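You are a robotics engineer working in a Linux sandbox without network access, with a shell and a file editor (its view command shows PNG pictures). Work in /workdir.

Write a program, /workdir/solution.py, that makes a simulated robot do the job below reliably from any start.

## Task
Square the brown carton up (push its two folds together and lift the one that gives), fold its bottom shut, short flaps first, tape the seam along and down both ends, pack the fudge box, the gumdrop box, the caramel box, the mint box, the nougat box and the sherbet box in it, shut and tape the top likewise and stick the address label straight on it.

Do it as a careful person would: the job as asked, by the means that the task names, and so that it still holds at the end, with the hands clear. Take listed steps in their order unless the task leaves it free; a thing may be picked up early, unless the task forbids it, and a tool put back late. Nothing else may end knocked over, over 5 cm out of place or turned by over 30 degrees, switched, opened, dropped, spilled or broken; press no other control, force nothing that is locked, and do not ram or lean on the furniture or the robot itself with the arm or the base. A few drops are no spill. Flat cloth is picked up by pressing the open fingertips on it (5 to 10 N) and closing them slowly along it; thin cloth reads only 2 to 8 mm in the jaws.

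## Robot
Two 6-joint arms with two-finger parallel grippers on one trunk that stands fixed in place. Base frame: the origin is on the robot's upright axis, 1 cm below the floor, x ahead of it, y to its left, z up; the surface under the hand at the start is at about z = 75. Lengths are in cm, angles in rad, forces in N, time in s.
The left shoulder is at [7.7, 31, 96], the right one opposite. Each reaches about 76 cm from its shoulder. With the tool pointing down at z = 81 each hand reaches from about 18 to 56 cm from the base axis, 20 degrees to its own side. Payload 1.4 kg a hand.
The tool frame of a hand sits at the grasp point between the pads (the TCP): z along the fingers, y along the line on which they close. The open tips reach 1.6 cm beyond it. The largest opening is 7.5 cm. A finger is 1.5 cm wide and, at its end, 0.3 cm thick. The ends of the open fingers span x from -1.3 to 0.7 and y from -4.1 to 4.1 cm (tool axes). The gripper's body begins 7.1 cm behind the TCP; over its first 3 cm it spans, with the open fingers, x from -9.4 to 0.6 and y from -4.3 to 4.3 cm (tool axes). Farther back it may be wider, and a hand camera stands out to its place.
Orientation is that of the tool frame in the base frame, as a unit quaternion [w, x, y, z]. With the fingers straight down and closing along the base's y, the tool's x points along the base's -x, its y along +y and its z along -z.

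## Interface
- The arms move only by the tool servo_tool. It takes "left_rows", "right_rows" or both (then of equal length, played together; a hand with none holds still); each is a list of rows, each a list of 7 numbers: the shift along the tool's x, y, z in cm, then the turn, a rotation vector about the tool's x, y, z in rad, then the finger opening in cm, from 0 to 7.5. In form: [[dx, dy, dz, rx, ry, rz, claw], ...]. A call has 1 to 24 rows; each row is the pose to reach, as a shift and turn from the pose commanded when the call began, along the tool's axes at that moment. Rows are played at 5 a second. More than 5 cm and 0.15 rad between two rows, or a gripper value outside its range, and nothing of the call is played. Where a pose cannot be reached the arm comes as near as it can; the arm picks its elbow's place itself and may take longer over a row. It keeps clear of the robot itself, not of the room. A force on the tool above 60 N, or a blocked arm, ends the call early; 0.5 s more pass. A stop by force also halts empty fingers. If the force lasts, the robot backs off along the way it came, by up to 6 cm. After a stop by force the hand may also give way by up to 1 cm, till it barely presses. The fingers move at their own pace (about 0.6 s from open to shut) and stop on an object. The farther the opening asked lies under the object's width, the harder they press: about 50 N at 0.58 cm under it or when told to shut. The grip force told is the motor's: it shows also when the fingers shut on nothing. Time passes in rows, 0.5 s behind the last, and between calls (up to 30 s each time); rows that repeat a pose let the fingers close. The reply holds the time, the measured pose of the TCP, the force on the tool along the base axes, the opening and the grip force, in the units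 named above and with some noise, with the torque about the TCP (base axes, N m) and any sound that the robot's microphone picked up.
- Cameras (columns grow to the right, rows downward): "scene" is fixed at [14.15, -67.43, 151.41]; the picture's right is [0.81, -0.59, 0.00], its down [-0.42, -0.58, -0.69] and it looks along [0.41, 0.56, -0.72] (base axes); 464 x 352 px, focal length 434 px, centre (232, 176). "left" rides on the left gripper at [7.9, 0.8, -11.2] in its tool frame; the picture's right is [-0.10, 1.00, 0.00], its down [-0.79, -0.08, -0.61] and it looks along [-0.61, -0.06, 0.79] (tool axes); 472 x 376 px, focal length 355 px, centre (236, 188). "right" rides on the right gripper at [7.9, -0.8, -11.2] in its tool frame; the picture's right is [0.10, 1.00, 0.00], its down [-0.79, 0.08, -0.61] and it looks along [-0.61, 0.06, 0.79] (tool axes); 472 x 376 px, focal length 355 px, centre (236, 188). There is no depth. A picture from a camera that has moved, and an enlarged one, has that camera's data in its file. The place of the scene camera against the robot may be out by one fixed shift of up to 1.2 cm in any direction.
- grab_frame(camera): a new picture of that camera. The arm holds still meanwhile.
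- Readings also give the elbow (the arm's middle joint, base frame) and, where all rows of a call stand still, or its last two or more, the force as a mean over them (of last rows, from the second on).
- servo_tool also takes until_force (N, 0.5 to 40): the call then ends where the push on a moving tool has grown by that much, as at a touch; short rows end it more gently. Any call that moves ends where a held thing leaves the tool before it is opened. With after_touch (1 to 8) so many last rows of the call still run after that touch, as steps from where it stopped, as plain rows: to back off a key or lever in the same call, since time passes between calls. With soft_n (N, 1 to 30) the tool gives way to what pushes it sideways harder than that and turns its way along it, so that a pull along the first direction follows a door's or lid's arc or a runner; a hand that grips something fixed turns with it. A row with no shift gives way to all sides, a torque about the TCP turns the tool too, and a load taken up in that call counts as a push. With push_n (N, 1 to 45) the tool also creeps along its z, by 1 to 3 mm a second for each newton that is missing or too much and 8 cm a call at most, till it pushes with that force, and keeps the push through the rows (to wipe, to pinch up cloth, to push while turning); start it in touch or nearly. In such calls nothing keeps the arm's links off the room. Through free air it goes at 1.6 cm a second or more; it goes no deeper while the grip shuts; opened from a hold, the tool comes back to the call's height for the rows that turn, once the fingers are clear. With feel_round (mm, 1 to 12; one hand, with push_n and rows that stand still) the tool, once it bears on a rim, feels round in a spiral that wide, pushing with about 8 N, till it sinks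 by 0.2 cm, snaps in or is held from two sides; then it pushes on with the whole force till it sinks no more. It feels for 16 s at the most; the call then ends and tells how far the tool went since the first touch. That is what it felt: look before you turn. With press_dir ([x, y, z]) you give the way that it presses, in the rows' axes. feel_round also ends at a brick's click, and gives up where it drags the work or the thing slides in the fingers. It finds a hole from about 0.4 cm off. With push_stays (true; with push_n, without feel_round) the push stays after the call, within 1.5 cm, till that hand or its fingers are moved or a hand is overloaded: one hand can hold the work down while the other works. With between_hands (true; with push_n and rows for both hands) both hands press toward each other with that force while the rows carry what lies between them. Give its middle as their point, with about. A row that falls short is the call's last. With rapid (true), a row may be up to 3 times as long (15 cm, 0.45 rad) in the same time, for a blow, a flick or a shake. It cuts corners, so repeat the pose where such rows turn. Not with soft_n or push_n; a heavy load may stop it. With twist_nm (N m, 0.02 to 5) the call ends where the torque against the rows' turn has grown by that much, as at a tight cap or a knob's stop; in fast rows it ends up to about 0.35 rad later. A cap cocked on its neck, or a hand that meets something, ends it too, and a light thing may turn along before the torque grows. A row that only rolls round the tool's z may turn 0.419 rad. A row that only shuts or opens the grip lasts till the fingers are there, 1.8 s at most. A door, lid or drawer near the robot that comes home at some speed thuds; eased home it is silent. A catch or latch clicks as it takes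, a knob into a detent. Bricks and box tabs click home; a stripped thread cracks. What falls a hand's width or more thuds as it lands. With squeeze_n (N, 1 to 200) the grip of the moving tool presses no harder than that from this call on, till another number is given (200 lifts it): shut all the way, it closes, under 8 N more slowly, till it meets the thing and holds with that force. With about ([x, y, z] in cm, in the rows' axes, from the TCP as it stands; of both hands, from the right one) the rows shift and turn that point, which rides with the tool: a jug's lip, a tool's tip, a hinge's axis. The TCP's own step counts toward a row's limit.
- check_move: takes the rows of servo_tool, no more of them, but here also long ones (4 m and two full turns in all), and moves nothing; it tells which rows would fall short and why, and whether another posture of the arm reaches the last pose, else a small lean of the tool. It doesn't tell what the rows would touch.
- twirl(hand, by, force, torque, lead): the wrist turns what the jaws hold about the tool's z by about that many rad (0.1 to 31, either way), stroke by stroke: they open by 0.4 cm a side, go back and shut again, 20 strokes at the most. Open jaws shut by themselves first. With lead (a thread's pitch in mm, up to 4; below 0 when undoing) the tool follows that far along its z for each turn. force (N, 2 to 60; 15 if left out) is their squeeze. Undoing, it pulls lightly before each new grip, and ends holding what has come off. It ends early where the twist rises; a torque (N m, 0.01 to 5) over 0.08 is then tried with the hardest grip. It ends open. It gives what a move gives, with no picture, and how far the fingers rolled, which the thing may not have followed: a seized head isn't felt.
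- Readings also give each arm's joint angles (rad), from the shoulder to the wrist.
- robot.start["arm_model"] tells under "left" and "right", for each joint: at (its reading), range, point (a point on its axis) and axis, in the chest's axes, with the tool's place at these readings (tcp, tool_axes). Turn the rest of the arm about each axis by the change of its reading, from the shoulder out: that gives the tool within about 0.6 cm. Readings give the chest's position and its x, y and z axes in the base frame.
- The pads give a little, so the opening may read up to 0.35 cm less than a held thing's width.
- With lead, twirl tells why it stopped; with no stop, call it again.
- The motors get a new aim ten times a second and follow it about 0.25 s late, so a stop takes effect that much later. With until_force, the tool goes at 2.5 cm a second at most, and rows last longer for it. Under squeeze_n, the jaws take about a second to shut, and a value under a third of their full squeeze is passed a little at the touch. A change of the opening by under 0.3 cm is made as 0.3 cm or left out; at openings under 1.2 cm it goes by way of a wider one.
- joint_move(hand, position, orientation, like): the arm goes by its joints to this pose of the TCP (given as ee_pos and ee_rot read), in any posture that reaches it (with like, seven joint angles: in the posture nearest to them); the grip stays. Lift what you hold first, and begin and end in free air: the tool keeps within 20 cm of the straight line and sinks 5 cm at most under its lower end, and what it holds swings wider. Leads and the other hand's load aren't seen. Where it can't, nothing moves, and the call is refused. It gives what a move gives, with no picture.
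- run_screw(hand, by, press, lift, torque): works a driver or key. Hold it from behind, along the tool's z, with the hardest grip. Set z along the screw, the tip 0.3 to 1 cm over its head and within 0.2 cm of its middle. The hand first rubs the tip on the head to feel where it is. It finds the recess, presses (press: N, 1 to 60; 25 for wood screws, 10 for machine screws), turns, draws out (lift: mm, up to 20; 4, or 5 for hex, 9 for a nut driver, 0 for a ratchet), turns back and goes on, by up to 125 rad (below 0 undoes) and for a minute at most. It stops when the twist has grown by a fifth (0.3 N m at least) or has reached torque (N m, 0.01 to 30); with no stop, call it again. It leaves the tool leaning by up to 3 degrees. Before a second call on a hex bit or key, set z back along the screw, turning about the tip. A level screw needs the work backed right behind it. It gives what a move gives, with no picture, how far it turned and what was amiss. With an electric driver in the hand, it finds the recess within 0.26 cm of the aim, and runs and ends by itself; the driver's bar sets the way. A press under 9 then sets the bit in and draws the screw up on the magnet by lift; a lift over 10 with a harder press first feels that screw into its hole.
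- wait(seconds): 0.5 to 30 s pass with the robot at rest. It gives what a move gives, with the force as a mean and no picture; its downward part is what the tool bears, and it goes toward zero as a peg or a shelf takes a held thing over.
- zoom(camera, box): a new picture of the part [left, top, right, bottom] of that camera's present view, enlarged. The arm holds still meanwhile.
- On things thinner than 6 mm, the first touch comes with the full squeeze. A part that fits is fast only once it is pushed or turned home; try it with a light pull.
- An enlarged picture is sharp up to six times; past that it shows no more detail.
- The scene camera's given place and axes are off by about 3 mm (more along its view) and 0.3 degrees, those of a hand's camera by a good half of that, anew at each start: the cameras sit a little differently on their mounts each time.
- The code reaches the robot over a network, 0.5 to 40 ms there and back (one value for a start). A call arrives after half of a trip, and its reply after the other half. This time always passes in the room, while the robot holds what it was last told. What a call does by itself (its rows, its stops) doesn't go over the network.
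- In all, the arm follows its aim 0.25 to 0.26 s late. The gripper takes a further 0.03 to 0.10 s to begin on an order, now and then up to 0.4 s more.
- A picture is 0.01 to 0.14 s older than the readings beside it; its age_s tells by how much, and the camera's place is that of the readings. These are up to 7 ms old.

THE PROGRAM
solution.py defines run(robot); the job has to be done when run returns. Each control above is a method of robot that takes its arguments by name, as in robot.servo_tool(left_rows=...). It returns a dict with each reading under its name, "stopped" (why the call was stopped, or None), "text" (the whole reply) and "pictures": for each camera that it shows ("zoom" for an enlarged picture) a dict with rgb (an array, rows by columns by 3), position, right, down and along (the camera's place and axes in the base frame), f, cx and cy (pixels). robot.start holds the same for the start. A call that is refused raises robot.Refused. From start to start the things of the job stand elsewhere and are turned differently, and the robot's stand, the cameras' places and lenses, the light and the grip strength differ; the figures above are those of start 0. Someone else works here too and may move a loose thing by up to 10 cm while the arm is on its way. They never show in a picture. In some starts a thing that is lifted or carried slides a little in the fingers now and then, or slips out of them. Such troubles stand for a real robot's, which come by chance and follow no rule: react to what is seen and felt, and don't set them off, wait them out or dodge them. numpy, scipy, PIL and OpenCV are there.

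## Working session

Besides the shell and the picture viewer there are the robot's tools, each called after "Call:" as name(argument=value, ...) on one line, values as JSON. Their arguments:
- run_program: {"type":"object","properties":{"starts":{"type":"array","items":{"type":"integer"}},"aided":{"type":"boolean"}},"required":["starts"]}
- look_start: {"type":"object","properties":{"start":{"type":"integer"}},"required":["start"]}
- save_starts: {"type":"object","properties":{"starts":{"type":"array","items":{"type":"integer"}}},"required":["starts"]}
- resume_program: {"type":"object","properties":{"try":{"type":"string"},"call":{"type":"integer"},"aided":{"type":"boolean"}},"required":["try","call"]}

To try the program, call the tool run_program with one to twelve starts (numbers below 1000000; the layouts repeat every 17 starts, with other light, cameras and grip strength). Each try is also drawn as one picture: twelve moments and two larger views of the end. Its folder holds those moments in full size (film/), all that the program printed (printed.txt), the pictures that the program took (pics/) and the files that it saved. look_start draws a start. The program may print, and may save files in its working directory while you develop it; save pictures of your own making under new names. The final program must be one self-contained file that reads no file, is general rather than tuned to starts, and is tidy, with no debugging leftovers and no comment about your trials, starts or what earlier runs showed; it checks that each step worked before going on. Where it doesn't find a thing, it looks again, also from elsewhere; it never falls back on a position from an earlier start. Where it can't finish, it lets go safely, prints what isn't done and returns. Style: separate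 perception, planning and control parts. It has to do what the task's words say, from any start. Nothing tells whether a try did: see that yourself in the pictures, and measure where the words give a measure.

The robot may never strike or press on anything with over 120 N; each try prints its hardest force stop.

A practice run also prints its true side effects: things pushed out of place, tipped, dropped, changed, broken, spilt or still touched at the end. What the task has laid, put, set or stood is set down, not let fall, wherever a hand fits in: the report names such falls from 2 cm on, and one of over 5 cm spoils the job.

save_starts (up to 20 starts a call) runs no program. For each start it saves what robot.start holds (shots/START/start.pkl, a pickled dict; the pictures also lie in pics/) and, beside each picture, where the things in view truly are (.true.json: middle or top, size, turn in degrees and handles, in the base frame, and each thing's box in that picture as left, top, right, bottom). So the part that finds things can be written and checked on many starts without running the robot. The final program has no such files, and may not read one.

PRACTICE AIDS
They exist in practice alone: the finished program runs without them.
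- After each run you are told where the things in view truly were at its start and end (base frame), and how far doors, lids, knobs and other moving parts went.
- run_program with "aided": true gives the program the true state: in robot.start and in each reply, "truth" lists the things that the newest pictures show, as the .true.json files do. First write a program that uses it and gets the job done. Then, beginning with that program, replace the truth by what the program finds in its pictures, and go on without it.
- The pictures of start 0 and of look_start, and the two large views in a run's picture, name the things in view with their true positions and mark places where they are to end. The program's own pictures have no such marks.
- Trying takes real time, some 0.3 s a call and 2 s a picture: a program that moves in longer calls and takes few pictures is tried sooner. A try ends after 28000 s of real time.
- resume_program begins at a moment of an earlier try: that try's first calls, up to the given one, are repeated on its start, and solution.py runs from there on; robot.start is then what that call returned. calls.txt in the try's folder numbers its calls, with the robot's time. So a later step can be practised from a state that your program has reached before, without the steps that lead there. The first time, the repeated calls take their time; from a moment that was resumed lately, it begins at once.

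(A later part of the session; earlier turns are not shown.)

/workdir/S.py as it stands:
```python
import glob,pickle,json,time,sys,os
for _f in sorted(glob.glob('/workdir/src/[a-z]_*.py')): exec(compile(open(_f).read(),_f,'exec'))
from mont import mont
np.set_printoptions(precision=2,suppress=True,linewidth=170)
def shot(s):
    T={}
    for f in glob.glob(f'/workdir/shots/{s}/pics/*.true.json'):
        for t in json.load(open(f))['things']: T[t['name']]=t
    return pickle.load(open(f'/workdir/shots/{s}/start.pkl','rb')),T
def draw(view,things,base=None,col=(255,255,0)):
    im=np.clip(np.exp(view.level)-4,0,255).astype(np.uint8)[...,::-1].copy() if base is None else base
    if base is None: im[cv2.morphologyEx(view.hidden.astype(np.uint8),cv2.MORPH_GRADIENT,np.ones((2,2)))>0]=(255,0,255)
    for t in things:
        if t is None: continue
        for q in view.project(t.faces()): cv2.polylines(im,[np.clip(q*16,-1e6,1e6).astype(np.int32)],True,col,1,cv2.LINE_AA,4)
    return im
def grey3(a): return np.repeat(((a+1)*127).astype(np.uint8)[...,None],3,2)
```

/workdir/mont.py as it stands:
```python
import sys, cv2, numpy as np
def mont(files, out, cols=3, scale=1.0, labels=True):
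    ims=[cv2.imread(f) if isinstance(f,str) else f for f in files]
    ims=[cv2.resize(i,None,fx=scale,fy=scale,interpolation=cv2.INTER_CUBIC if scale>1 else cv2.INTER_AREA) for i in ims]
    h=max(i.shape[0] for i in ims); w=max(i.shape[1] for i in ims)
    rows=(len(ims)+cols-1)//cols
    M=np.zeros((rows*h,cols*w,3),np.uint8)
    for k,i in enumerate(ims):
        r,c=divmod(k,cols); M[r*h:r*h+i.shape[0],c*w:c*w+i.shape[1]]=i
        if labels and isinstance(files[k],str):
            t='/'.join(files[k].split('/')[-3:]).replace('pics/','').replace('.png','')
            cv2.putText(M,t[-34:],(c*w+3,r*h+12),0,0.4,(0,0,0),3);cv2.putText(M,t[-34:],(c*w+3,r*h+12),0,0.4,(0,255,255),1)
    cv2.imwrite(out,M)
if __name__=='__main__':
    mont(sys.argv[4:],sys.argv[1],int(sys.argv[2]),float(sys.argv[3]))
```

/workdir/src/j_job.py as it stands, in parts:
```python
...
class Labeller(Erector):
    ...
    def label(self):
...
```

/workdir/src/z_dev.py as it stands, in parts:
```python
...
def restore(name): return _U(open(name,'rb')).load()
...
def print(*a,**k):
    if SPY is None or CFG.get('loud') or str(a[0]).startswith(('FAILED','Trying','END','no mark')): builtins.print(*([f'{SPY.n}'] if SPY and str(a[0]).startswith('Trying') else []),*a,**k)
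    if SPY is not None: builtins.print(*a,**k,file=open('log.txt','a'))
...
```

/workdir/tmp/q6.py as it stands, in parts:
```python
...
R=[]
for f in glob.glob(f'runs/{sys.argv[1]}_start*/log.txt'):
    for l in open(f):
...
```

View /workdir/tmp/m.png

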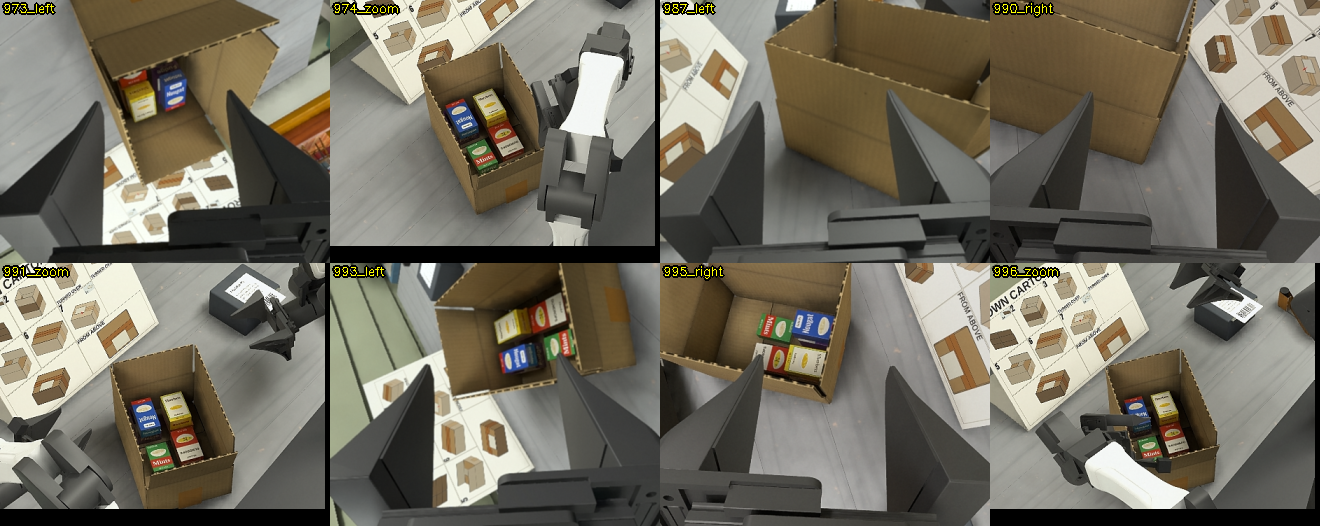

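```bash
cd /workdir && ls runs/124_start213/pics/*.png | xargs -n1 basename | sort -n | awk -F'[_.]' '{printf "%s%s ",$1,substr($2,1,1)}' | cut -c1-2500; echo; cat runs/124_start213/pics/$(ls runs/124_start213/pics | grep zoom.json | sort -n | tail -1); cat tmp/tv.py; ./show tape_depths
```

```text
000l 000r 000s 005s 006z 007z 008z 009z 011l 014l 016l 018l 021l 023l 027l 030l 032l 036l 038l 040l 043l 045l 049r 052r 054r 057r 059r 061r 064r 066r 069r 072r 075r 079r 081r 084r 090l 094l 096r 099r 100z 102r 104r 105z 109r 119l 121l 122z 126l 161l 162z 164l 166l 167z 171l 206l 207z 209l 211l 212z 214l 244l 245z 248l 250l 251z 253l 287l 288z 290l 292l 293z 304l 305z 307l 309l 310z 313l 344l 345z 347l 350r 351z 360l 362r 363z 385l 389r 390z 409l 411r 412z 429l 431r 432z 445l 448r 449z 470l 473r 474z 487l 490r 491z 510l 513r 514z 524l 527r 528z 542l 544r 545z 555l 557r 558z 571l 573r 574z 589l 592r 593z 596r 598r 599z 602r 610l 611l 652l 656r 657z 658z 660l 662r 674l 677r 678z 680l 682r 683z 699l 701r 702z 723l 726r 727z 729l 731l 732z 736l 770l 771z 773l 775l 776z 778l 812l 813z 815l 817l 818z 820l 855l 856z 858l 860l 861z 864l 895l 896z 898l 900l 901z 903l 939l 940z 942l 944l 945z 947l 977l 978z 990l 993r 994z 1004l 1007r 1008z 1019l 1023r 1024z 1035l 1038r 1039z 1048l 1049z 1061l 1062z 1071l 1072z 1086l 1089r 1090z 1103l 1105r 1106z 1121l 1124r 1125z 1135l 1138r 1139z 1142r 1144r 1145z 1148r 1155l 1156l 1197l 1200r 1201z 1202z 1204l 1206r 1208l 1210r 1211z 1213r 1215r 1216z 1220z 1227l 1228z 1233l 1234z 1249l 1250z 1317l 1320r 1321z 1323l 1324z 1326r 1328r 1329z 1333r 

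{"position": [22.55, -57.8, 162.53], "right": [0.8022, -0.597, 0.0], "down": [-0.4741, -0.637, -0.6079], "along": [0.3629, 0.4877, -0.794], "f": 817.4, "cx": 21.4, "cy": 13.5, "age_s": 0.109}"""unwrapped seam pictures from tape looks: tv.py RUN.."""
from S import *
import sys,glob
rows=[]
for a in sys.argv[1:]:
  for p in sorted(glob.glob(f'runs/{a}*/look*.pkl')):
    d=restore(p)
    if d['name']!='look_at_tape': continue
    c=d['before'].carton; V=[d['cal'].view(s) for s in d['shots']]; parts=[]; k=7
    for face in (-1,0,1):
        u=np.arange(0,9,1/k) if face else np.arange(-c.end,c.end,1/k); w=np.arange(5.5,-5.5,-1/k); U,W=np.meshgrid(u[::-1] if face<0 else u,w)
        P=c.point(face*c.end+0*U,W,c.top-U) if face else c.point(U,W,c.top+0*U); n=c.way(face,0,0) if face else UP
        best=None
        for v in V:
            px=v.project(P.reshape(-1,3)); s=(v.shows(px)&~v.sample(v.hidden,px)).mean()*min(.6,unit(place_of(v.frame)-P.mean((0,1)))@n)
            if best is None or s>best[0]: best=s,v,px
        s,v,px=best; im=np.clip(np.exp(v.sample(v.level,px))-4,0,255).reshape(P.shape); im=im*min(3,170/np.median(im[...,0]))*(s>0)
        parts+=[np.clip(im,0,255).astype(np.uint8)[...,::-1],np.full((len(w),1,3),255,np.uint8)]
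    im=np.hstack(parts+[np.zeros((len(w),6,3),np.uint8)]).copy(); im=cv2.resize(im,(300,77)); cv2.putText(im,p[5:8]+':'+p[14:].replace('/look',' ')[:-4],(70,11),0,.36,(255,255,255)); rows.append(np.vstack([im,im[:2]*0]))
rows+=[rows[0]*0]*(-len(rows)%5)
cv2.imwrite('tmp/m.png',np.vstack([np.hstack(rows[i:i+5]) for i in range(0,len(rows),5)]))
# e_find.py
def tape_depths(carton, views):
    """How much deeper the brown is on the seam's line than beside it: up the right end, along the top, down the left.

    Glare can wash it out, so the clearest view counts. It is NaN where no view shows it.
    """
    downs = np.array([3.5, 2.5, 1.5])
    points = np.vstack([vec(carton.end, 0, carton.top - downs), vec(np.linspace(1, -1, 9) * (carton.end - 1), 0, carton.top),
                        vec(-carton.end, 0, carton.top - downs[::-1])])
    normals = np.repeat([X, UP, -X], (3, 9, 3), 0) @ carton.frame[:3, :3].T
    points = apply(carton.frame, points[:, None] + vec(0, [-1, -0.6, 0.6, 1, -6, -5, 5, 6], 0))
    depths = np.full(len(points), np.nan)
    for view in views:
        pixels = view.project(points)
        depth = view.sample(view.tint, pixels) @ unit(view.brown)
        shown = (view.shows(pixels) & ~view.sample(view.hidden, pixels) & (depth > 0.15)).all(1)
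        shown &= (unit(place_of(view.frame) - points[:, 0]) * normals).sum(1) > 0.4
        depths = np.fmax(depths, np.where(shown, depth[:, :4].mean(1) - depth[:, 4:].mean(1), np.nan))
    return depths
# z_dev.py
def tape_depths(*a):
    d=_td(*a); print('   tape',np.round(d*100)); return d
```

```bash
cd /workdir && cat > tmp/tf.py <<'E'
"""contact sheet of the tape looks and last zoom of final runs: tf.py RUN [first n]"""
import sys,glob,os,cv2,numpy as np
rows=[]; D=sorted(glob.glob(f'runs/{sys.argv[1]}_start*'))
if len(sys.argv)>2: D=D[int(sys.argv[2]):][:int(sys.argv[3])]
W,H=250,190
for d in D:
    P=sorted(glob.glob(d+'/pics/*.png'),key=lambda p:int(os.path.basename(p).split('_')[0])); K=''.join(os.path.basename(p).split('_')[1][0] for p in P)
    I=[i for i in range(12,len(K)) if K[i-2:i+3]=='rzzlr']
    F=[P[i+j] for i in ([I[0],I[-1]] if I else []) for j in (1,2)]+([P[I[-1]]] if I else [])+[P[K.rindex('z')]]
    ims=[cv2.resize(cv2.imread(p)[:,:] if 'zoom' in p else cv2.imread(p)[:300,39:433],(W,H),interpolation=cv2.INTER_AREA) for p in F]
    ims+=[ims[0]*0]*(6-len(ims)); r=np.hstack(ims); cv2.putText(r,d.split('start')[1]+f' n{len(I)}',(3,14),0,.5,(0,255,255),2); rows.append(r)
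cv2.imwrite('tmp/m.png',np.vstack(rows))
E
python tmp/tf.py 124 0 6; cp tmp/m.png tmp/m1.png; python tmp/tf.py 124 6 6
```

```text
(no output)
```

View /workdir/tmp/m1.png

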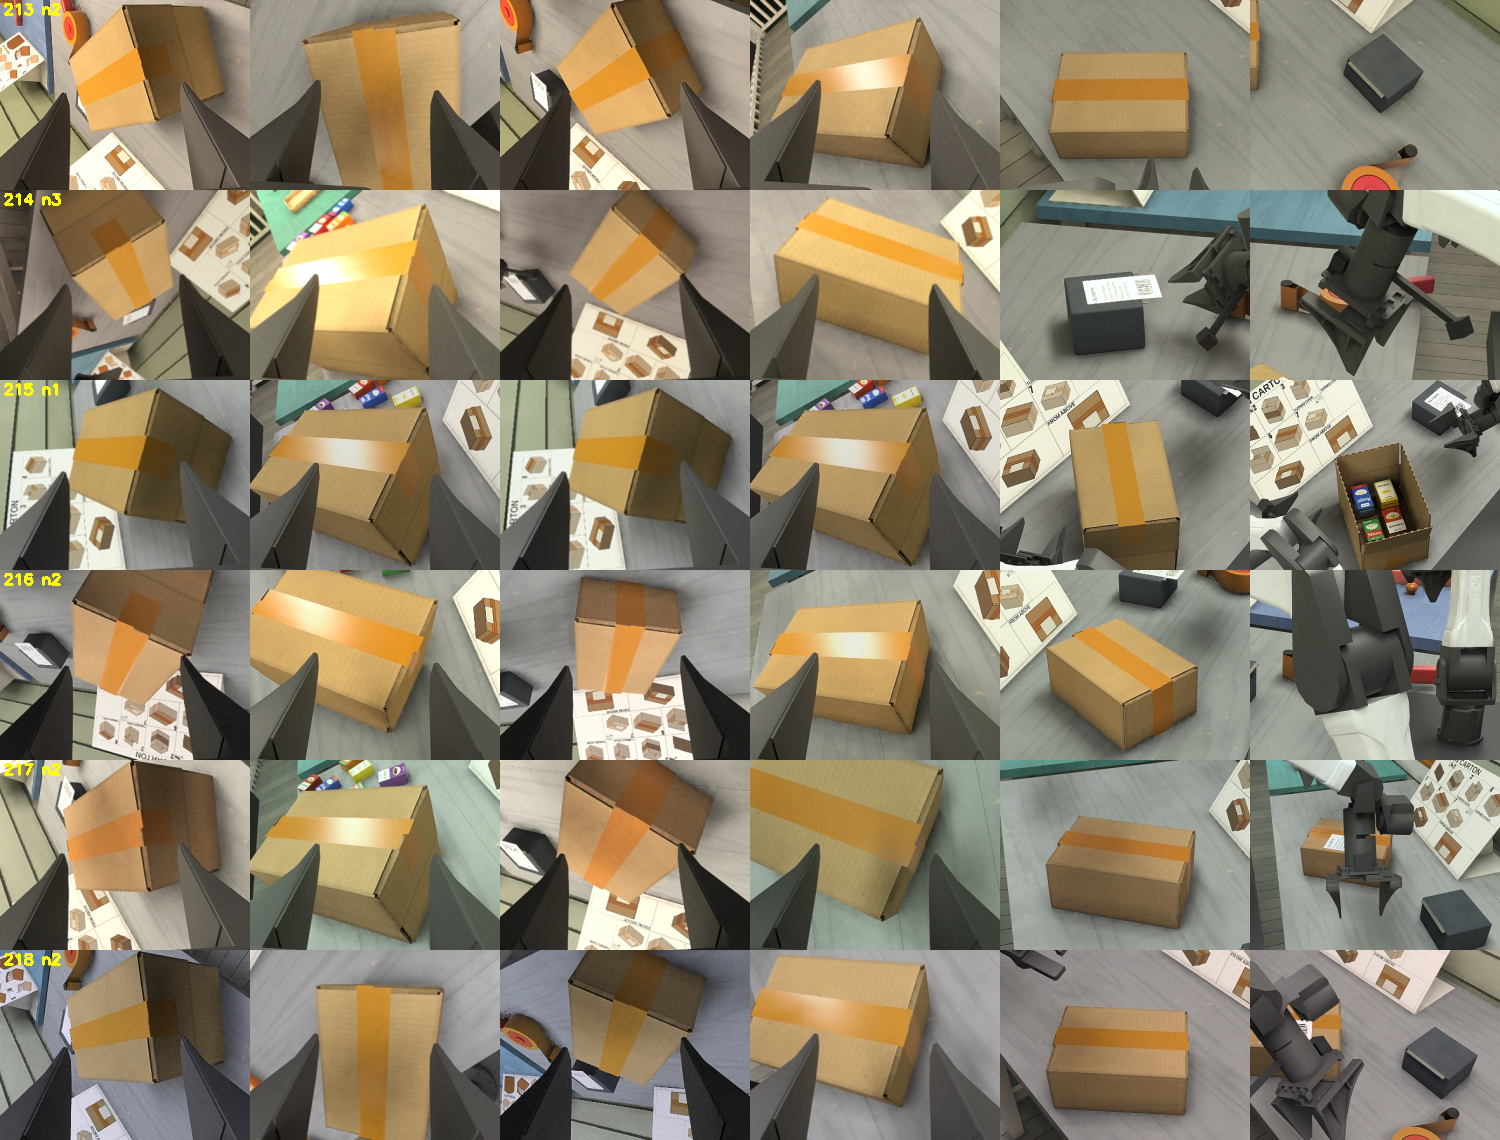

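View /workdir/tmp/m.png

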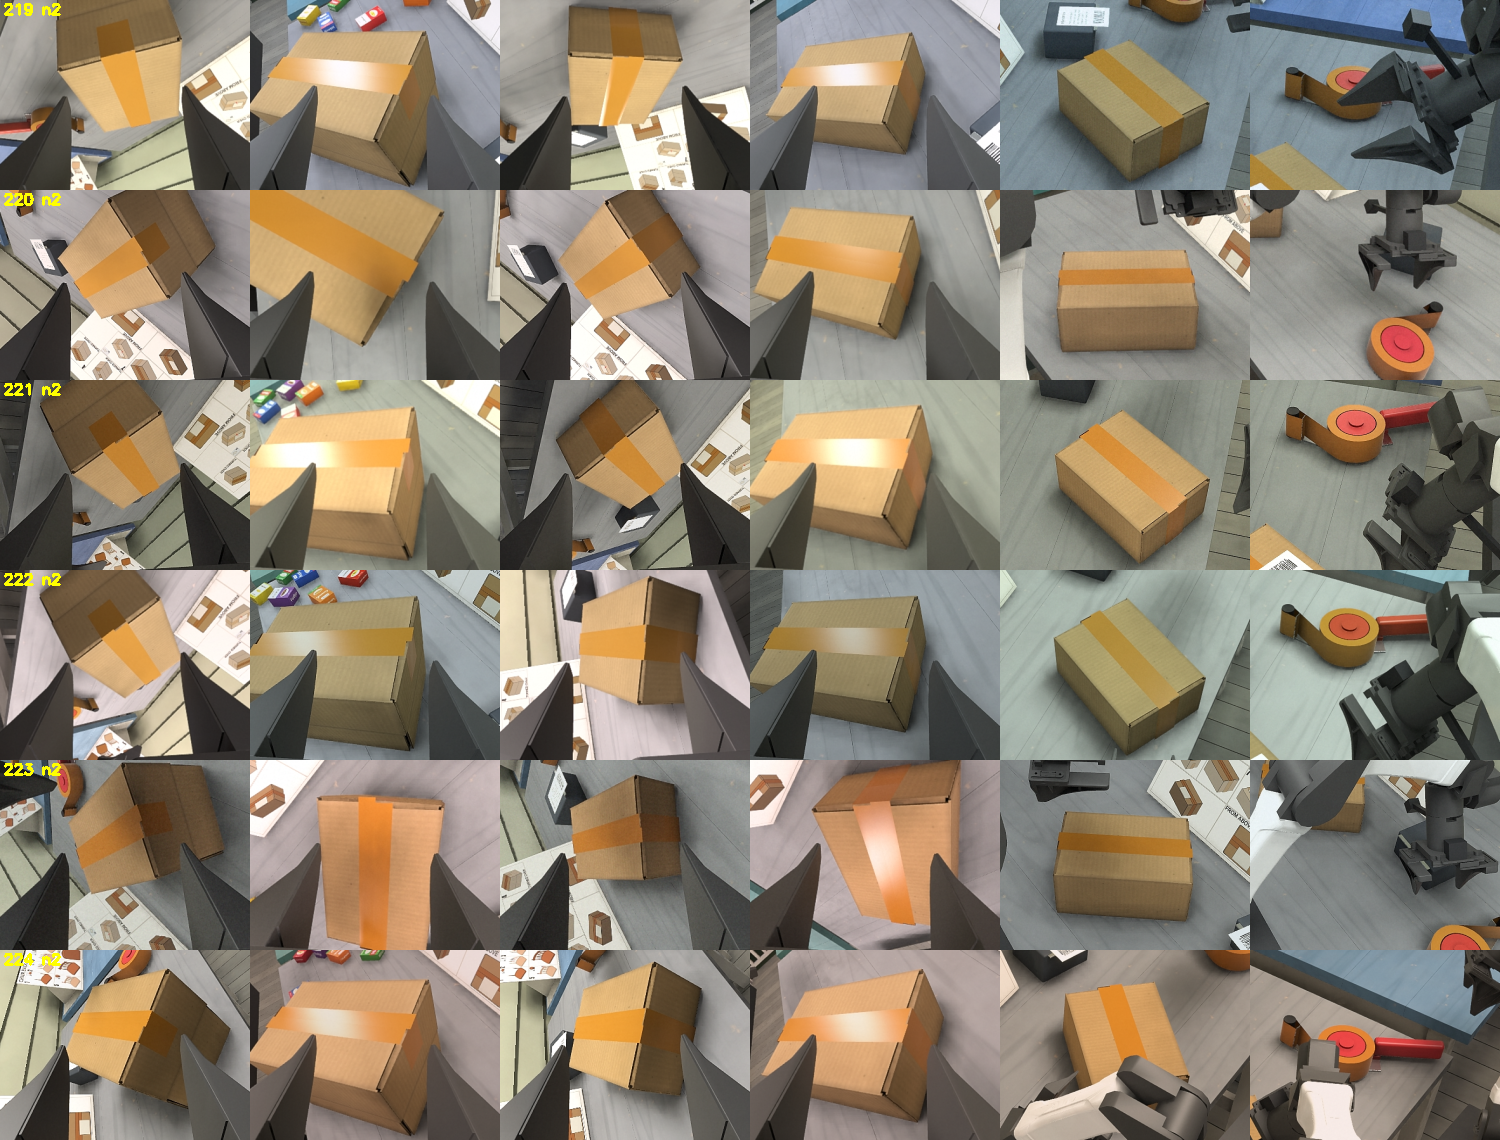

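```bash
cd /workdir && ./build
```

```text
(no output)
```

Call:
run_program(starts=[215,214,222,217], aided=true)

```text
start 215: the program ran to its end; ended at 1669 s after 1052 calls; force stops 0; side effects: none; picture: runs/125_start215/film.png
truly, at the start (base frame, cm): fudge box middle [28.5, 24.2, 75.8], turned 90.0 degrees; brown carton inside top [25.9, -11.3, 83.1], turned -94.0 degrees; gumdrop box middle [47.1, 22.3, 75.6], turned -13.0 degrees; caramel box middle [51.7, -19.5, 75.7], turned 85.0 degrees; mint box middle [56.7, 6.0, 75.3], turned -159.0 degrees; nougat box middle [55.8, 17.9, 75.6], turned 116.0 degrees; sherbet box middle [56.7, -3.8, 75.6], turned -142.0 degrees; address label middle [45.9, -48.3, 81.7], turned -94.0 degrees; brown carton front top flap middle [39.7, -12.3, 74.4], turned to 0.0 degrees (shut 90.0, open 0.0); brown carton back top flap middle [38.6, -29.2, 75.4], turned to 0.0 degrees (shut 90.0, open 0.0); brown carton left top flap middle [39.6, -8.7, 75.1], turned to 0.0 degrees (shut 90.0, open 0.0); brown carton back wall middle [29.2, -28.6, 75.4], turned to 178.0 degrees (shut 90.0, open 0.0); brown carton left wall middle [30.6, -8.1, 75.1], turned to 2.0 degrees (shut 90.0, open 0.0); brown carton left bottom flap middle [21.6, -7.5, 75.1], turned to 0.0 degrees (shut 90.0, open 0.0); brown carton back bottom flap middle [19.9, -27.9, 75.4], turned to 0.0 degrees (shut 90.0, open 0.0); label feeder middle [48.5, -48.4, 78.0], turned -94.0 degrees
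truly, at the end (base frame, cm): brown carton middle [42.3, -5.2, 79.5], turned -39.0 degrees; fudge box middle [45.6, -14.1, 76.6], turned 50.0 degrees; brown carton inside top [36.8, -11.9, 75.0], turned -39.0 degrees; gumdrop box middle [34.4, -13.6, 76.1], turned -133.0 degrees; caramel box middle [41.1, -19.4, 76.5], turned 52.0 degrees; mint box middle [38.2, -9.0, 75.8], turned -130.0 degrees; nougat box middle [44.3, -13.9, 79.5], turned 50.0 degrees; sherbet box middle [41.0, -19.4, 79.4], turned -129.0 degrees; address label middle [45.9, -48.3, 81.7], turned -94.0 degrees; brown carton back top flap middle [31.6, -18.8, 88.8], turned to 1.1 degrees (shut 90.0, open 0.0); brown carton front top flap middle [42.3, -5.2, 88.8], turned to -0.7 degrees (shut 90.0, open 0.0); brown carton right top flap middle [46.4, -19.8, 88.4], turned to -1.4 degrees (shut 90.0, open 0.0); brown carton back wall middle [31.6, -18.9, 79.5], turned to 91.2 degrees (shut 90.0, open 0.0); brown carton right wall middle [46.3, -19.8, 79.5], turned to 88.8 degrees (shut 90.0, open 0.0); brown carton left top flap middle [26.5, -3.6, 88.3], turned to -16.1 degrees (shut 90.0, open 0.0); brown carton back bottom flap middle [34.3, -15.5, 74.4], turned to 90.0 degrees (shut 90.0, open 0.0)
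truly, parts that move: brown carton front top flap turns from 90 (shut) to 0 (open) degrees: 0 at the start, -7.7 to 2.8 on the way, -0.7 at the end; brown carton back top flap turns from 90 (shut) to 0 (open) degrees: 0 at the start, 0 to 2 on the way, 1.1 at the end; brown carton left top flap turns from 90 (shut) to 0 (open) degrees: 0 at the start, -34 to 0.1 on the way, -16.1 at the end; brown carton back wall turns from 90 (shut) to 0 (open) degrees: 178 at the start, 45 to 178 on the way, 91.2 at the end; brown carton left wall turns from 90 (shut) to 0 (open) degrees: 2 at the start, 2 to 108.5 on the way, 88.8 at the end; brown carton left bottom flap turns from 90 (shut) to 0 (open) degrees: 0 at the start, 0 to 161.3 on the way, 89.8 at the end; brown carton back bottom flap turns from 90 (shut) to 0 (open) degrees: 0 at the start, -24.4 to 90.5 on the way, 90 at the end; brown carton front bottom flap turns from 90 (shut) to 0 (open) degrees: 0 at the start, -5 to 90.5 on the way, 90 at the end
101 Trying again: the fudge box has been moved
141 Trying again: a move was cut short (stopped in row 8 (left hand): the held thing left the tool; the commanded pose is now the measured one)
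FAILED fold the short top flaps 1051 Trouble('it did not work in several tries') until:2476 < shape:2800 < set_on_spot:3001 < fold_short_top_flaps:3158 < run:3707

start 214: the program ran to its end; ended at 2401 s after 1383 calls; force stops 0; side effects: none; picture: runs/125_start214/film.png
truly, at the start (base frame, cm): brown carton middle [49.7, -12.1, 75.1], turned -115.0 degrees; fudge box middle [37.3, 8.0, 76.7], turned 7.0 degrees; brown carton inside top [45.6, -10.2, 83.8], turned -115.0 degrees; gumdrop box middle [36.5, 21.6, 76.4], turned 91.0 degrees; caramel box middle [63.6, 17.1, 76.6], turned -15.0 degrees; mint box middle [58.9, 7.8, 76.1], turned 107.0 degrees; nougat box middle [70.7, -17.5, 76.4], turned -102.0 degrees; sherbet box middle [52.7, 21.5, 76.5], turned -107.0 degrees; address label middle [70.2, -50.8, 82.5], turned -69.0 degrees; brown carton back bottom flap middle [33.9, -23.5, 76.1], turned to 0.0 degrees (shut 90.0, open 0.0); brown carton front bottom flap middle [41.2, -8.1, 75.1], turned to 0.0 degrees (shut 90.0, open 0.0); brown carton left bottom flap middle [43.0, -5.1, 75.8], turned to 0.0 degrees (shut 90.0, open 0.0); brown carton back wall middle [42.4, -27.5, 76.1], turned to 178.0 degrees (shut 90.0, open 0.0); brown carton left wall middle [51.1, -9.0, 75.8], turned to 2.0 degrees (shut 90.0, open 0.0); brown carton back top flap middle [50.9, -31.5, 76.1], turned to 0.0 degrees (shut 90.0, open 0.0); brown carton front top flap middle [58.1, -16.1, 75.1], turned to 0.0 degrees (shut 90.0, open 0.0)
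truly, at the end (base frame, cm): brown carton middle [49.5, 2.5, 80.2], turned -36.0 degrees; address label middle [41.8, -7.9, 85.4], turned 56.0 degrees
truly, parts that move: brown carton back bottom flap turns from 90 (shut) to 0 (open) degrees: 0 at the start, -20.5 to 90.5 on the way, 90 at the end; brown carton front bottom flap turns from 90 (shut) to 0 (open) degrees: 0 at the start, -11 to 90.4 on the way, 90 at the end; brown carton left bottom flap turns from 90 (shut) to 0 (open) degrees: 0 at the start, 0 to 160.5 on the way, 89.7 at the end; brown carton back wall turns from 90 (shut) to 0 (open) degrees: 178 at the start, 45 to 178 on the way, 89.2 at the end; brown carton left wall turns from 90 (shut) to 0 (open) degrees: 2 at the start, 2 to 108.9 on the way, 90.8 at the end; brown carton back top flap turns from 90 (shut) to 0 (open) degrees: 0 at the start, -19.7 to 90.3 on the way, 90.3 at the end; brown carton front top flap turns from 90 (shut) to 0 (open) degrees: 0 at the start, -17.6 to 90.3 on the way, 89.6 at the end; brown carton left top flap turns from 90 (shut) to 0 (open) degrees: 0 at the start, -34.4 to 135.8 on the way, 90 at the end
END  T(44.1,-3.9,-36) t0 c91 bt90 ft90 lt90 rt90 label [ 0.1 -4.3  5.2] 2.2 [85.4, 85.5] gun (array([0.3, 0.2, 0. ]), 0.0)

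start 222: the program ran to its end; ended at 2603 s after 1484 calls; force stops 0; side effects: parcel nougat broken; picture: runs/125_start222/film.png
truly, at the start (base frame, cm): brown carton middle [46.5, -4.1, 74.3], turned -95.0 degrees; fudge box middle [42.2, 34.6, 75.9], turned 44.0 degrees; brown carton inside top [42.1, -3.7, 83.0], turned -95.0 degrees; gumdrop box middle [64.3, 24.8, 75.6], turned 28.0 degrees; caramel box middle [53.7, 21.0, 75.8], turned -161.0 degrees; mint box middle [40.2, 19.8, 75.3], turned 95.0 degrees; nougat box middle [65.6, -2.1, 75.6], turned 171.0 degrees; sherbet box middle [74.4, 9.6, 75.7], turned -69.0 degrees; address label middle [61.4, -41.0, 81.7], turned -95.0 degrees; brown carton back bottom flap middle [35.7, -20.2, 75.3], turned to 0.0 degrees (shut 90.0, open 0.0); brown carton front bottom flap middle [37.2, -3.3, 74.3], turned to 0.0 degrees (shut 90.0, open 0.0); brown carton back wall middle [45.0, -21.0, 75.3], turned to 178.0 degrees (shut 90.0, open 0.0); brown carton left bottom flap middle [37.8, 0.2, 75.0], turned to 0.0 degrees (shut 90.0, open 0.0); brown carton left wall middle [46.8, -0.6, 75.0], turned to 2.0 degrees (shut 90.0, open 0.0); brown carton back top flap middle [54.4, -21.8, 75.3], turned to 0.0 degrees (shut 90.0, open 0.0); brown carton front top flap middle [55.8, -4.9, 74.3], turned to 0.0 degrees (shut 90.0, open 0.0)
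truly, at the end (base frame, cm): brown carton middle [50.7, -0.4, 79.4], turned -39.0 degrees; address label middle [42.9, -9.9, 84.7], turned 53.0 degrees
truly, parts that move: brown carton back bottom flap turns from 90 (shut) to 0 (open) degrees: 0 at the start, -19.7 to 90.5 on the way, 90 at the end; brown carton front bottom flap turns from 90 (shut) to 0 (open) degrees: 0 at the start, -3 to 90.5 on the way, 90 at the end; brown carton back wall turns from 90 (shut) to 0 (open) degrees: 178 at the start, 45 to 178 on the way, 91.5 at the end; brown carton left bottom flap turns from 90 (shut) to 0 (open) degrees: 0 at the start, 0 to 162.6 on the way, 89.7 at the end; brown carton left wall turns from 90 (shut) to 0 (open) degrees: 2 at the start, 2 to 129.8 on the way, 88.5 at the end; brown carton back top flap turns from 90 (shut) to 0 (open) degrees: 0 at the start, -0.2 to 90.3 on the way, 90.2 at the end; brown carton front top flap turns from 90 (shut) to 0 (open) degrees: 0 at the start, -25.5 to 90.4 on the way, 90 at the end; brown carton left top flap turns from 90 (shut) to 0 (open) degrees: 0 at the start, -33.6 to 157.2 on the way, 94.1 at the end
340 Trying again: the fingers do not catch the sherbet box
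987 Trying again: the mint box has been moved
END  T(46.0,-7.5,-39) t0 c88 bt90 ft90 lt94 label [-0.3 -3.6  5.3] 1.9 [84.6, 84.7] gun (array([0.3, 0.3, 0. ]), 0.0)

start 217: the program ran to its end; ended at 1504 s after 930 calls; force stops 0; side effects: none; picture: runs/125_start217/film.png
truly, at the start (base frame, cm): brown carton middle [40.6, -4.5, 73.3], turned -95.0 degrees; fudge box middle [58.2, 24.9, 74.7], turned 73.0 degrees; brown carton inside top [36.2, -4.1, 81.9], turned -95.0 degrees; gumdrop box middle [30.4, 27.7, 74.4], turned 48.0 degrees; caramel box middle [35.7, 16.3, 74.6], turned -63.0 degrees; mint box middle [46.1, 28.1, 74.2], turned 93.0 degrees; nougat box middle [65.1, 12.2, 74.4], turned 136.0 degrees; sherbet box middle [58.8, -7.6, 74.5], turned -169.0 degrees; address label middle [55.5, -41.4, 80.6], turned -95.0 degrees; brown carton back wall middle [39.2, -21.4, 74.2], turned to 178.0 degrees (shut 90.0, open 0.0); brown carton back bottom flap middle [29.8, -20.6, 74.2], turned to 0.0 degrees (shut 90.0, open 0.0); brown carton right wall middle [38.9, -24.9, 73.6], turned to 2.0 degrees (shut 90.0, open 0.0); brown carton right bottom flap middle [29.9, -24.1, 73.6], turned to -0.0 degrees (shut 90.0, open 0.0); brown carton back top flap middle [48.5, -22.2, 74.2], turned to 0.0 degrees (shut 90.0, open 0.0); brown carton front bottom flap middle [31.3, -3.7, 73.3], turned to 0.0 degrees (shut 90.0, open 0.0); brown carton left wall middle [40.9, -1.0, 74.0], turned to 2.0 degrees (shut 90.0, open 0.0)
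truly, at the end (base frame, cm): brown carton middle [45.5, 3.6, 78.3], turned -23.0 degrees; fudge box middle [51.4, -3.6, 75.5], turned 69.0 degrees; brown carton inside top [42.1, -4.3, 73.9], turned -23.0 degrees; gumdrop box middle [41.1, -7.3, 75.0], turned 71.0 degrees; caramel box middle [48.9, -10.3, 75.4], turned -112.0 degrees; mint box middle [42.7, -1.3, 74.7], turned 69.0 degrees; nougat box middle [50.7, -4.0, 78.5], turned 68.0 degrees; sherbet box middle [48.7, -9.9, 78.4], turned -111.0 degrees; address label middle [55.5, -41.4, 80.6], turned -95.0 degrees; brown carton front top flap middle [45.7, 4.0, 87.7], turned to -5.5 degrees (shut 90.0, open 0.0); brown carton left top flap middle [30.0, 0.8, 87.1], turned to -16.9 degrees (shut 90.0, open 0.0); brown carton left wall middle [31.2, 0.3, 78.3], turned to 87.7 degrees (shut 90.0, open 0.0); brown carton back top flap middle [39.3, -12.5, 87.7], turned to 1.1 degrees (shut 90.0, open 0.0); brown carton right top flap middle [53.6, -9.3, 87.3], turned to -0.4 degrees (shut 90.0, open 0.0); brown carton front bottom flap middle [43.8, -0.3, 73.3], turned to 90.1 degrees (shut 90.0, open 0.0); brown carton left bottom flap middle [35.2, -1.2, 73.6], turned to 89.8 degrees (shut 90.0, open 0.0)
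truly, parts that move: brown carton back wall turns from 90 (shut) to 0 (open) degrees: 178 at the start, 45 to 178 on the way, 92.3 at the end; brown carton back bottom flap turns from 90 (shut) to 0 (open) degrees: 0 at the start, -21.8 to 90.4 on the way, 90.1 at the end; brown carton right wall turns from 90 (shut) to 0 (open) degrees: 2 at the start, 2 to 135 on the way, 87.7 at the end; brown carton right bottom flap turns from 90 (shut) to 0 (open) degrees: -0 at the start, -0.2 to 156.4 on the way, 89.8 at the end; brown carton back top flap turns from 90 (shut) to 0 (open) degrees: 0 at the start, -0.1 to 1.3 on the way, 1.1 at the end; brown carton front bottom flap turns from 90 (shut) to 0 (open) degrees: 0 at the start, -19.9 to 90.4 on the way, 90.1 at the end; brown carton left wall turns from 90 (shut) to 0 (open) degrees: 2 at the start, 2 to 107.5 on the way, 87.7 at the end; brown carton left bottom flap turns from 90 (shut) to 0 (open) degrees: 0 at the start, -0.8 to 158.8 on the way, 89.8 at the end
FAILED fold the short top flaps 929 Trouble('it did not work in several tries') until:2476 < shape:2800 < set_on_spot:3001 < fold_short_top_flaps:3158 < run:3707
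```

```bash
cd /workdir && for s in 215 217; do echo == $s; sed -n '/^#16 /,$p' runs/125_start$s/log.txt | grep -v "let_go\|draw_back\|sync" | cut -c1-190; done; export PYTHONPATH=$PYTHONPATH:.:tmp; python - <<'E'
from S import *
for s in (215,217):
    J=restore(f'runs/125_start{s}/fail.pkl'); print(s,[(round(p.x),round(p.y),round(p.yaw)) for p in (J.spot,J.packing_spot,J.top_spot)],J.place.board, J.place.gun.place,J.place.label.place)
E
```

```text
== 215
#16 pack the sherb @973 2s
   978 . take_between_tips:11 | l tip 0.0 9.0 6.5 lag -0.0 -0.2 0.3 F 1 4 -1 g0.0/46 | r tip -0.2 -9.4 5.9 lag 0.2 0.6 0.8 F 0 -3 1 g0.0/41
   981 . shift_standing:6 | l tip 16.5 -18.5 7.2 lag -2.3 -2.2 0.7 F -3 4 2 g0.0/46 | r tip 16.2 -33.2 7.8 lag -0.4 0.5 0.4 F -3 1 1 g0.0/41
   982 . shift_standing:9 | l tip -0.9 7.7 7.5 lag -1.3 -1.1 0.4 F 3 1 0 g0.0/46 | r tip -0.5 -8.3 8.0 lag -0.1 0.0 0.2 F -2 2 2 g0.0/41
   983 . shift_standing:10 | l tip 0.1 13.4 6.7 lag -0.1 -0.1 0.1 F -3 -0 0 g0.0/46 | r tip 0.1 -13.0 6.8 lag -0.0 -0.1 -0.1 F -2 1 2 g0.0/41
  995 see(34.0,-12.8,-39) c89 N2 R-2 L-18 | T(33.9,-12.8,-39) t0 c89 lt-16
   999 . take_between_tips:11 | l tip -0.0 9.1 6.5 lag 0.0 -0.3 0.2 F 2 2 -1 g0.0/46 | r tip -0.6 -9.5 6.5 lag 0.5 0.6 0.3 F 3 -8 -2 g0.0/41
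   1000 . shift_standing:6 | l tip 10.9 10.0 6.7 lag -1.7 -4.2 0.7 F -9 6 3 g0.0/46 | r tip 9.7 -7.9 6.4 lag 2.1 2.5 1.9 F -5 -10 2 g0.0/41
   1001 . shift_standing:9 | l tip -0.0 9.0 6.6 lag -1.7 -4.4 0.8 F -7 4 2 g0.0/46 | r tip 0.5 -8.8 6.3 lag 1.1 2.5 1.9 F -5 -13 2 g0.0/41
   1002 . shift_standing:10 | l tip 0.4 12.4 6.7 lag -0.1 0.0 0.1 F -4 -2 1 g0.0/46 | r tip 0.6 -11.1 6.2 lag 0.5 0.2 0.6 F -1 2 1 g0.0/41
  1009 see(36.4,-12.8,-35) c89 N2 R-2 L-18 | T(36.4,-12.8,-35) t0 c89 lt-16
   1013 . take_between_tips:11 | l tip -0.0 9.1 6.3 lag 0.0 -0.3 0.4 F 3 2 -2 g0.0/44 | r tip -0.5 -9.4 6.5 lag 0.5 0.5 0.3 F 0 -8 -2 g0.0/46
   1014 . shift_standing:6 | l tip 9.4 8.5 7.0 lag -2.2 -4.7 0.6 F -6 8 1 g0.0/44 | r tip 9.4 -9.3 6.4 lag 0.0 1.2 1.5 F -4 -10 2 g0.0/46
   1015 . shift_standing:9 | l tip -0.0 8.8 7.0 lag -2.2 -4.7 0.6 F -3 8 1 g0.0/44 | r tip -0.6 -9.0 6.1 lag 0.1 1.4 1.8 F -1 -8 -1 g0.0/46
   1016 . shift_standing:10 | l tip 0.1 11.9 6.7 lag -0.1 -0.1 0.0 F -5 -2 1 g0.0/44 | r tip -0.4 -11.7 6.6 lag -0.0 0.1 0.2 F -2 1 2 g0.0/46
  1023 see(36.6,-12.4,-36) c89 R-2 L-18 | T(36.6,-12.6,-36) t0 c89 lt-16
   1027 . take_between_tips:11 | l tip 0.1 9.2 6.5 lag -0.2 -0.4 0.2 F 1 2 -2 g0.0/46 | r tip -0.6 -9.3 6.3 lag 0.6 0.5 0.5 F 0 -7 0 g0.0/44
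   1028 . shift_standing:6 | l tip 9.5 8.4 7.0 lag -2.2 -4.9 0.6 F -7 8 0 g0.0/46 | r tip 9.4 -9.5 6.6 lag 0.1 1.0 1.3 F -2 -9 1 g0.0/44
   1029 . shift_standing:9 | l tip 0.1 8.9 6.9 lag -2.2 -5.1 0.6 F -7 9 3 g0.0/45 | r tip -0.4 -8.8 6.4 lag -0.0 1.1 1.4 F 2 -7 -2 g0.0/45
   1030 . shift_standing:10 | l tip 0.3 11.7 6.7 lag -0.1 -0.1 0.1 F -5 -2 1 g0.0/46 | r tip -0.2 -11.8 6.7 lag -0.2 0.0 0.1 F 0 -0 1 g0.0/44
  1037 see(37.3,-12.4,-37) c89 R-2 L-18 | T(36.7,-12.1,-37) t0 c89 lt-16
   1041 . take_between_tips:11 | l tip 0.3 9.4 6.6 lag -0.3 -0.6 0.2 F 2 4 -1 g0.0/44 | r tip -0.5 -9.3 6.4 lag 0.5 0.5 0.4 F 1 -7 2 g0.0/44
   1042 . shift_standing:6 | l tip 9.1 8.7 6.8 lag -2.1 -5.3 0.8 F -7 7 1 g0.0/44 | r tip 9.0 -9.4 6.8 lag -0.0 0.6 0.7 F -3 -5 2 g0.0/43
   1043 . shift_standing:9 | l tip 0.8 9.3 7.0 lag -2.6 -5.8 0.6 F 1 12 0 g0.0/45 | r tip -0.6 -8.7 6.7 lag 0.1 0.6 0.9 F 1 -5 -2 g0.0/44
   1044 . shift_standing:10 | l tip 0.2 11.3 6.6 lag -0.1 -0.2 0.2 F -6 -2 1 g0.0/45 | r tip -0.3 -12.0 6.8 lag -0.2 0.0 -0.1 F -3 2 1 g0.0/44
  1051 see(37.5,-12.2,-39) c89 R-2 L-18 | T(36.9,-11.8,-39) t0 c89 lt-16
FAILED fold the short top flaps 1051 Trouble('it did not work in several tries') until:2476 < shape:2800 < set_on_spot:3001 < fold_short_top_flaps:3158 < run:3707
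   1052 end T(36.9,-11.8,-39) t0 c89 lt-16
== 217
#16 pack the sherb @857 2s
   862 . take_between_tips:11 | l tip -0.2 8.9 6.4 lag 0.2 -0.1 0.4 F 3 4 -2 g0.0/45 | r tip -0.1 -9.3 6.0 lag 0.1 0.5 0.7 F 0 -3 0 g0.0/44
   864 . shift_standing:6 | l tip 6.2 -1.8 6.8 lag -1.4 -4.1 0.8 F -4 8 0 g0.0/44 | r tip 7.0 -19.2 6.8 lag -0.3 1.1 1.3 F -0 -5 -2 g0.0/44
   865 . shift_standing:9 | l tip -0.2 8.7 6.8 lag -1.4 -4.0 0.9 F -5 7 -0 g0.0/44 | r tip 0.0 -8.8 7.0 lag -0.4 1.1 1.1 F 2 -5 -1 g0.0/44
   866 . shift_standing:10 | l tip 0.1 12.0 6.8 lag 0.1 -0.2 -0.0 F -2 -1 1 g0.0/45 | r tip -0.7 -12.0 6.4 lag 0.1 0.0 0.3 F 1 1 -2 g0.0/44
  873 see(42.4,-5.0,-22) c89 F-3 L-16 | T(42.4,-4.9,-23) t0 c88 ft-6 lt-17
   877 . take_between_tips:11 | l tip -0.1 9.0 6.6 lag 0.1 -0.2 0.1 F 2 3 -0 g0.0/45 | r tip 0.2 -8.9 6.6 lag -0.2 0.1 0.1 F 1 -3 -0 g0.0/43
   878 . shift_standing:6 | l tip 3.7 8.5 7.1 lag -1.4 -3.6 0.9 F -5 6 2 g0.0/45 | r tip 4.0 -8.8 6.7 lag -0.3 1.2 0.8 F -2 -9 1 g0.0/43
   879 . shift_standing:9 | l tip -0.0 8.7 7.1 lag -1.4 -3.5 0.9 F 2 8 0 g0.0/44 | r tip 0.1 -8.7 6.6 lag -0.2 1.1 0.9 F -2 -8 2 g0.0/42
   880 . shift_standing:10 | l tip 0.0 12.2 6.6 lag 0.0 -0.2 0.1 F -5 -3 1 g0.0/44 | r tip -0.1 -11.8 6.4 lag 0.1 -0.0 0.3 F 1 1 -2 g0.0/43
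  887 see(42.4,-4.9,-22) c90 F-5 L-16 | T(42.4,-4.9,-23) t0 c88 ft-6 lt-17
   891 . take_between_tips:11 | l tip -0.1 9.0 6.6 lag 0.2 -0.2 0.2 F 4 3 -2 g0.0/45 | r tip 0.1 -8.8 6.5 lag -0.1 0.0 0.2 F 0 -3 0 g0.0/43
   892 . shift_standing:6 | l tip 3.8 8.6 7.0 lag -1.4 -3.6 1.0 F -4 7 1 g0.0/45 | r tip 3.9 -8.8 6.5 lag -0.1 1.1 1.0 F -3 -8 2 g0.0/43
   893 . shift_standing:9 | l tip -0.2 8.7 7.1 lag -1.4 -3.6 0.9 F -3 6 1 g0.0/45 | r tip 0.1 -8.7 6.6 lag -0.2 1.0 0.9 F -2 -7 1 g0.0/43
   894 . shift_standing:10 | l tip -0.1 12.2 6.7 lag 0.1 -0.2 0.1 F -4 -3 2 g0.0/45 | r tip -0.4 -12.1 6.2 lag 0.5 0.2 0.5 F 1 1 -1 g0.0/43
  901 see(42.4,-4.8,-22) c90 F-4 L-16 | T(42.4,-4.8,-23) t0 c88 ft-6 lt-17
   905 . take_between_tips:11 | l tip -0.3 9.0 6.6 lag 0.3 -0.2 0.2 F 2 1 -2 g0.0/38 | r tip 0.1 -8.9 6.6 lag -0.1 0.1 0.2 F -2 -2 2 g0.0/41
   906 . shift_standing:6 | l tip 3.9 8.5 7.1 lag -1.5 -3.7 0.8 F -6 7 1 g0.0/39 | r tip 4.0 -8.8 6.5 lag -0.1 1.0 1.0 F -2 -8 1 g0.0/41
   907 . shift_standing:9 | l tip -0.4 8.7 6.9 lag -1.4 -3.6 1.0 F 2 10 0 g0.0/39 | r tip 0.2 -8.7 6.6 lag -0.2 0.9 0.9 F -2 -7 1 g0.0/42
   908 . shift_standing:10 | l tip -0.3 12.1 6.7 lag 0.1 -0.3 0.0 F -3 -2 1 g0.0/39 | r tip -0.1 -12.0 6.3 lag 0.2 0.0 0.4 F 2 0 -1 g0.0/42
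  915 see(42.4,-4.8,-22) c90 F-5 L-16 | T(42.4,-4.8,-23) t0 c88 ft-6 lt-17
   919 . take_between_tips:11 | l tip -0.1 9.0 6.6 lag 0.1 -0.2 0.1 F 3 1 -1 g0.0/44 | r tip 0.1 -8.9 6.6 lag -0.1 0.1 0.2 F 1 -3 -0 g0.0/45
   920 . shift_standing:6 | l tip 3.8 8.5 7.0 lag -1.4 -3.7 0.9 F -5 6 2 g0.0/45 | r tip 4.0 -8.8 6.7 lag -0.2 1.0 0.8 F -3 -7 1 g0.0/45
   921 . shift_standing:9 | l tip -0.1 8.7 7.0 lag -1.3 -3.6 1.0 F -4 8 0 g0.0/44 | r tip 0.1 -8.6 6.8 lag -0.1 0.8 0.7 F -2 -6 1 g0.0/44
   922 . shift_standing:10 | l tip 0.0 12.1 6.7 lag 0.0 -0.3 0.0 F -5 -3 1 g0.0/45 | r tip -0.0 -12.1 6.5 lag 0.2 0.1 0.3 F 0 1 -1 g0.0/45
  929 see(42.4,-4.7,-22) c90 F-4 L-16 | T(42.4,-4.7,-23) t0 c88 ft-6 lt-17
FAILED fold the short top flaps 929 Trouble('it did not work in several tries') until:2476 < shape:2800 < set_on_spot:3001 < fold_short_top_flaps:3158 < run:3707
   930 end T(42.4,-4.7,-23) t0 c88 ft-6 lt-17
215 [(40, -6, -43), (40, 13, -22), (44, -18, -47)] Board(x=np.float64(63.33121695134169), y=np.float64(-13.906511862818395), table=np.float64(74.33518148861825), yaw=np.float64(358.0), scale=1.0) [ 12.   -72.    74.34] [ 46.   -48.13  74.34]
217 [(42, -6, -40), (44, 7, -26), (46, -6, -37)] Board(x=np.float64(74.12439278897207), y=np.float64(-7.226598242817441), table=np.float64(73.64546255385285), yaw=np.float64(356.0), scale=1.0) [ 22.   -66.    73.65] [ 55.42 -41.47  73.65]
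```

```bash
cd /workdir && grep -n "crack\|nougat" runs/125_start222/log.txt | cut -c1-160
```

```text
18:   130 nougat (66.4,-2.2,81) [8.2 4.6 2.9] (array([ 0.2, -0. , -0.1]), 0, [4.6, 8.3, 2.9])
22:   149 nougat (66.9,-2.0,81) [8.1 4.5 2.8] (array([ 0.7, -0.1, -0.1]), 0, [4.6, 8.3, 2.9])
23:   152 nougat (66.3,-1.8,82) [8.2 4.6 2.9] (array([ 0.2,  0.1, -0.1]), 1, [4.6, 8.3, 2.9])
28:   [188] heard: crack
30:   195 nougat (66.6,2.4,57) [7.9 4.4 2.8] (array([-0. , -0.1, -0.1]), 0, [4.6, 8.3, 2.9])
31:   200 nougat (67.1,2.6,56) [8.1 4.5 2.8] (array([ 0.6,  0.1, -0.1]), -1, [4.6, 8.3, 2.9])
35:   215 nougat (66.2,0.4,62) [7.9 4.4 2.8] (array([ 0.1, -0.1, -0.1]), 1, [4.6, 8.3, 2.9])
45:   272 nougat (43.7,2.5,112) [7.6 4.2 2.7] (array([ 0.3, -0.2, -0.2]), -1, [4.6, 8.3, 2.9])
317:   1041 nougat (37.7,45.6,-154) [7.9 4.4 2.8] (array([-0.2,  0.8, -0.1]), 0, [4.6, 8.3, 2.9])
```

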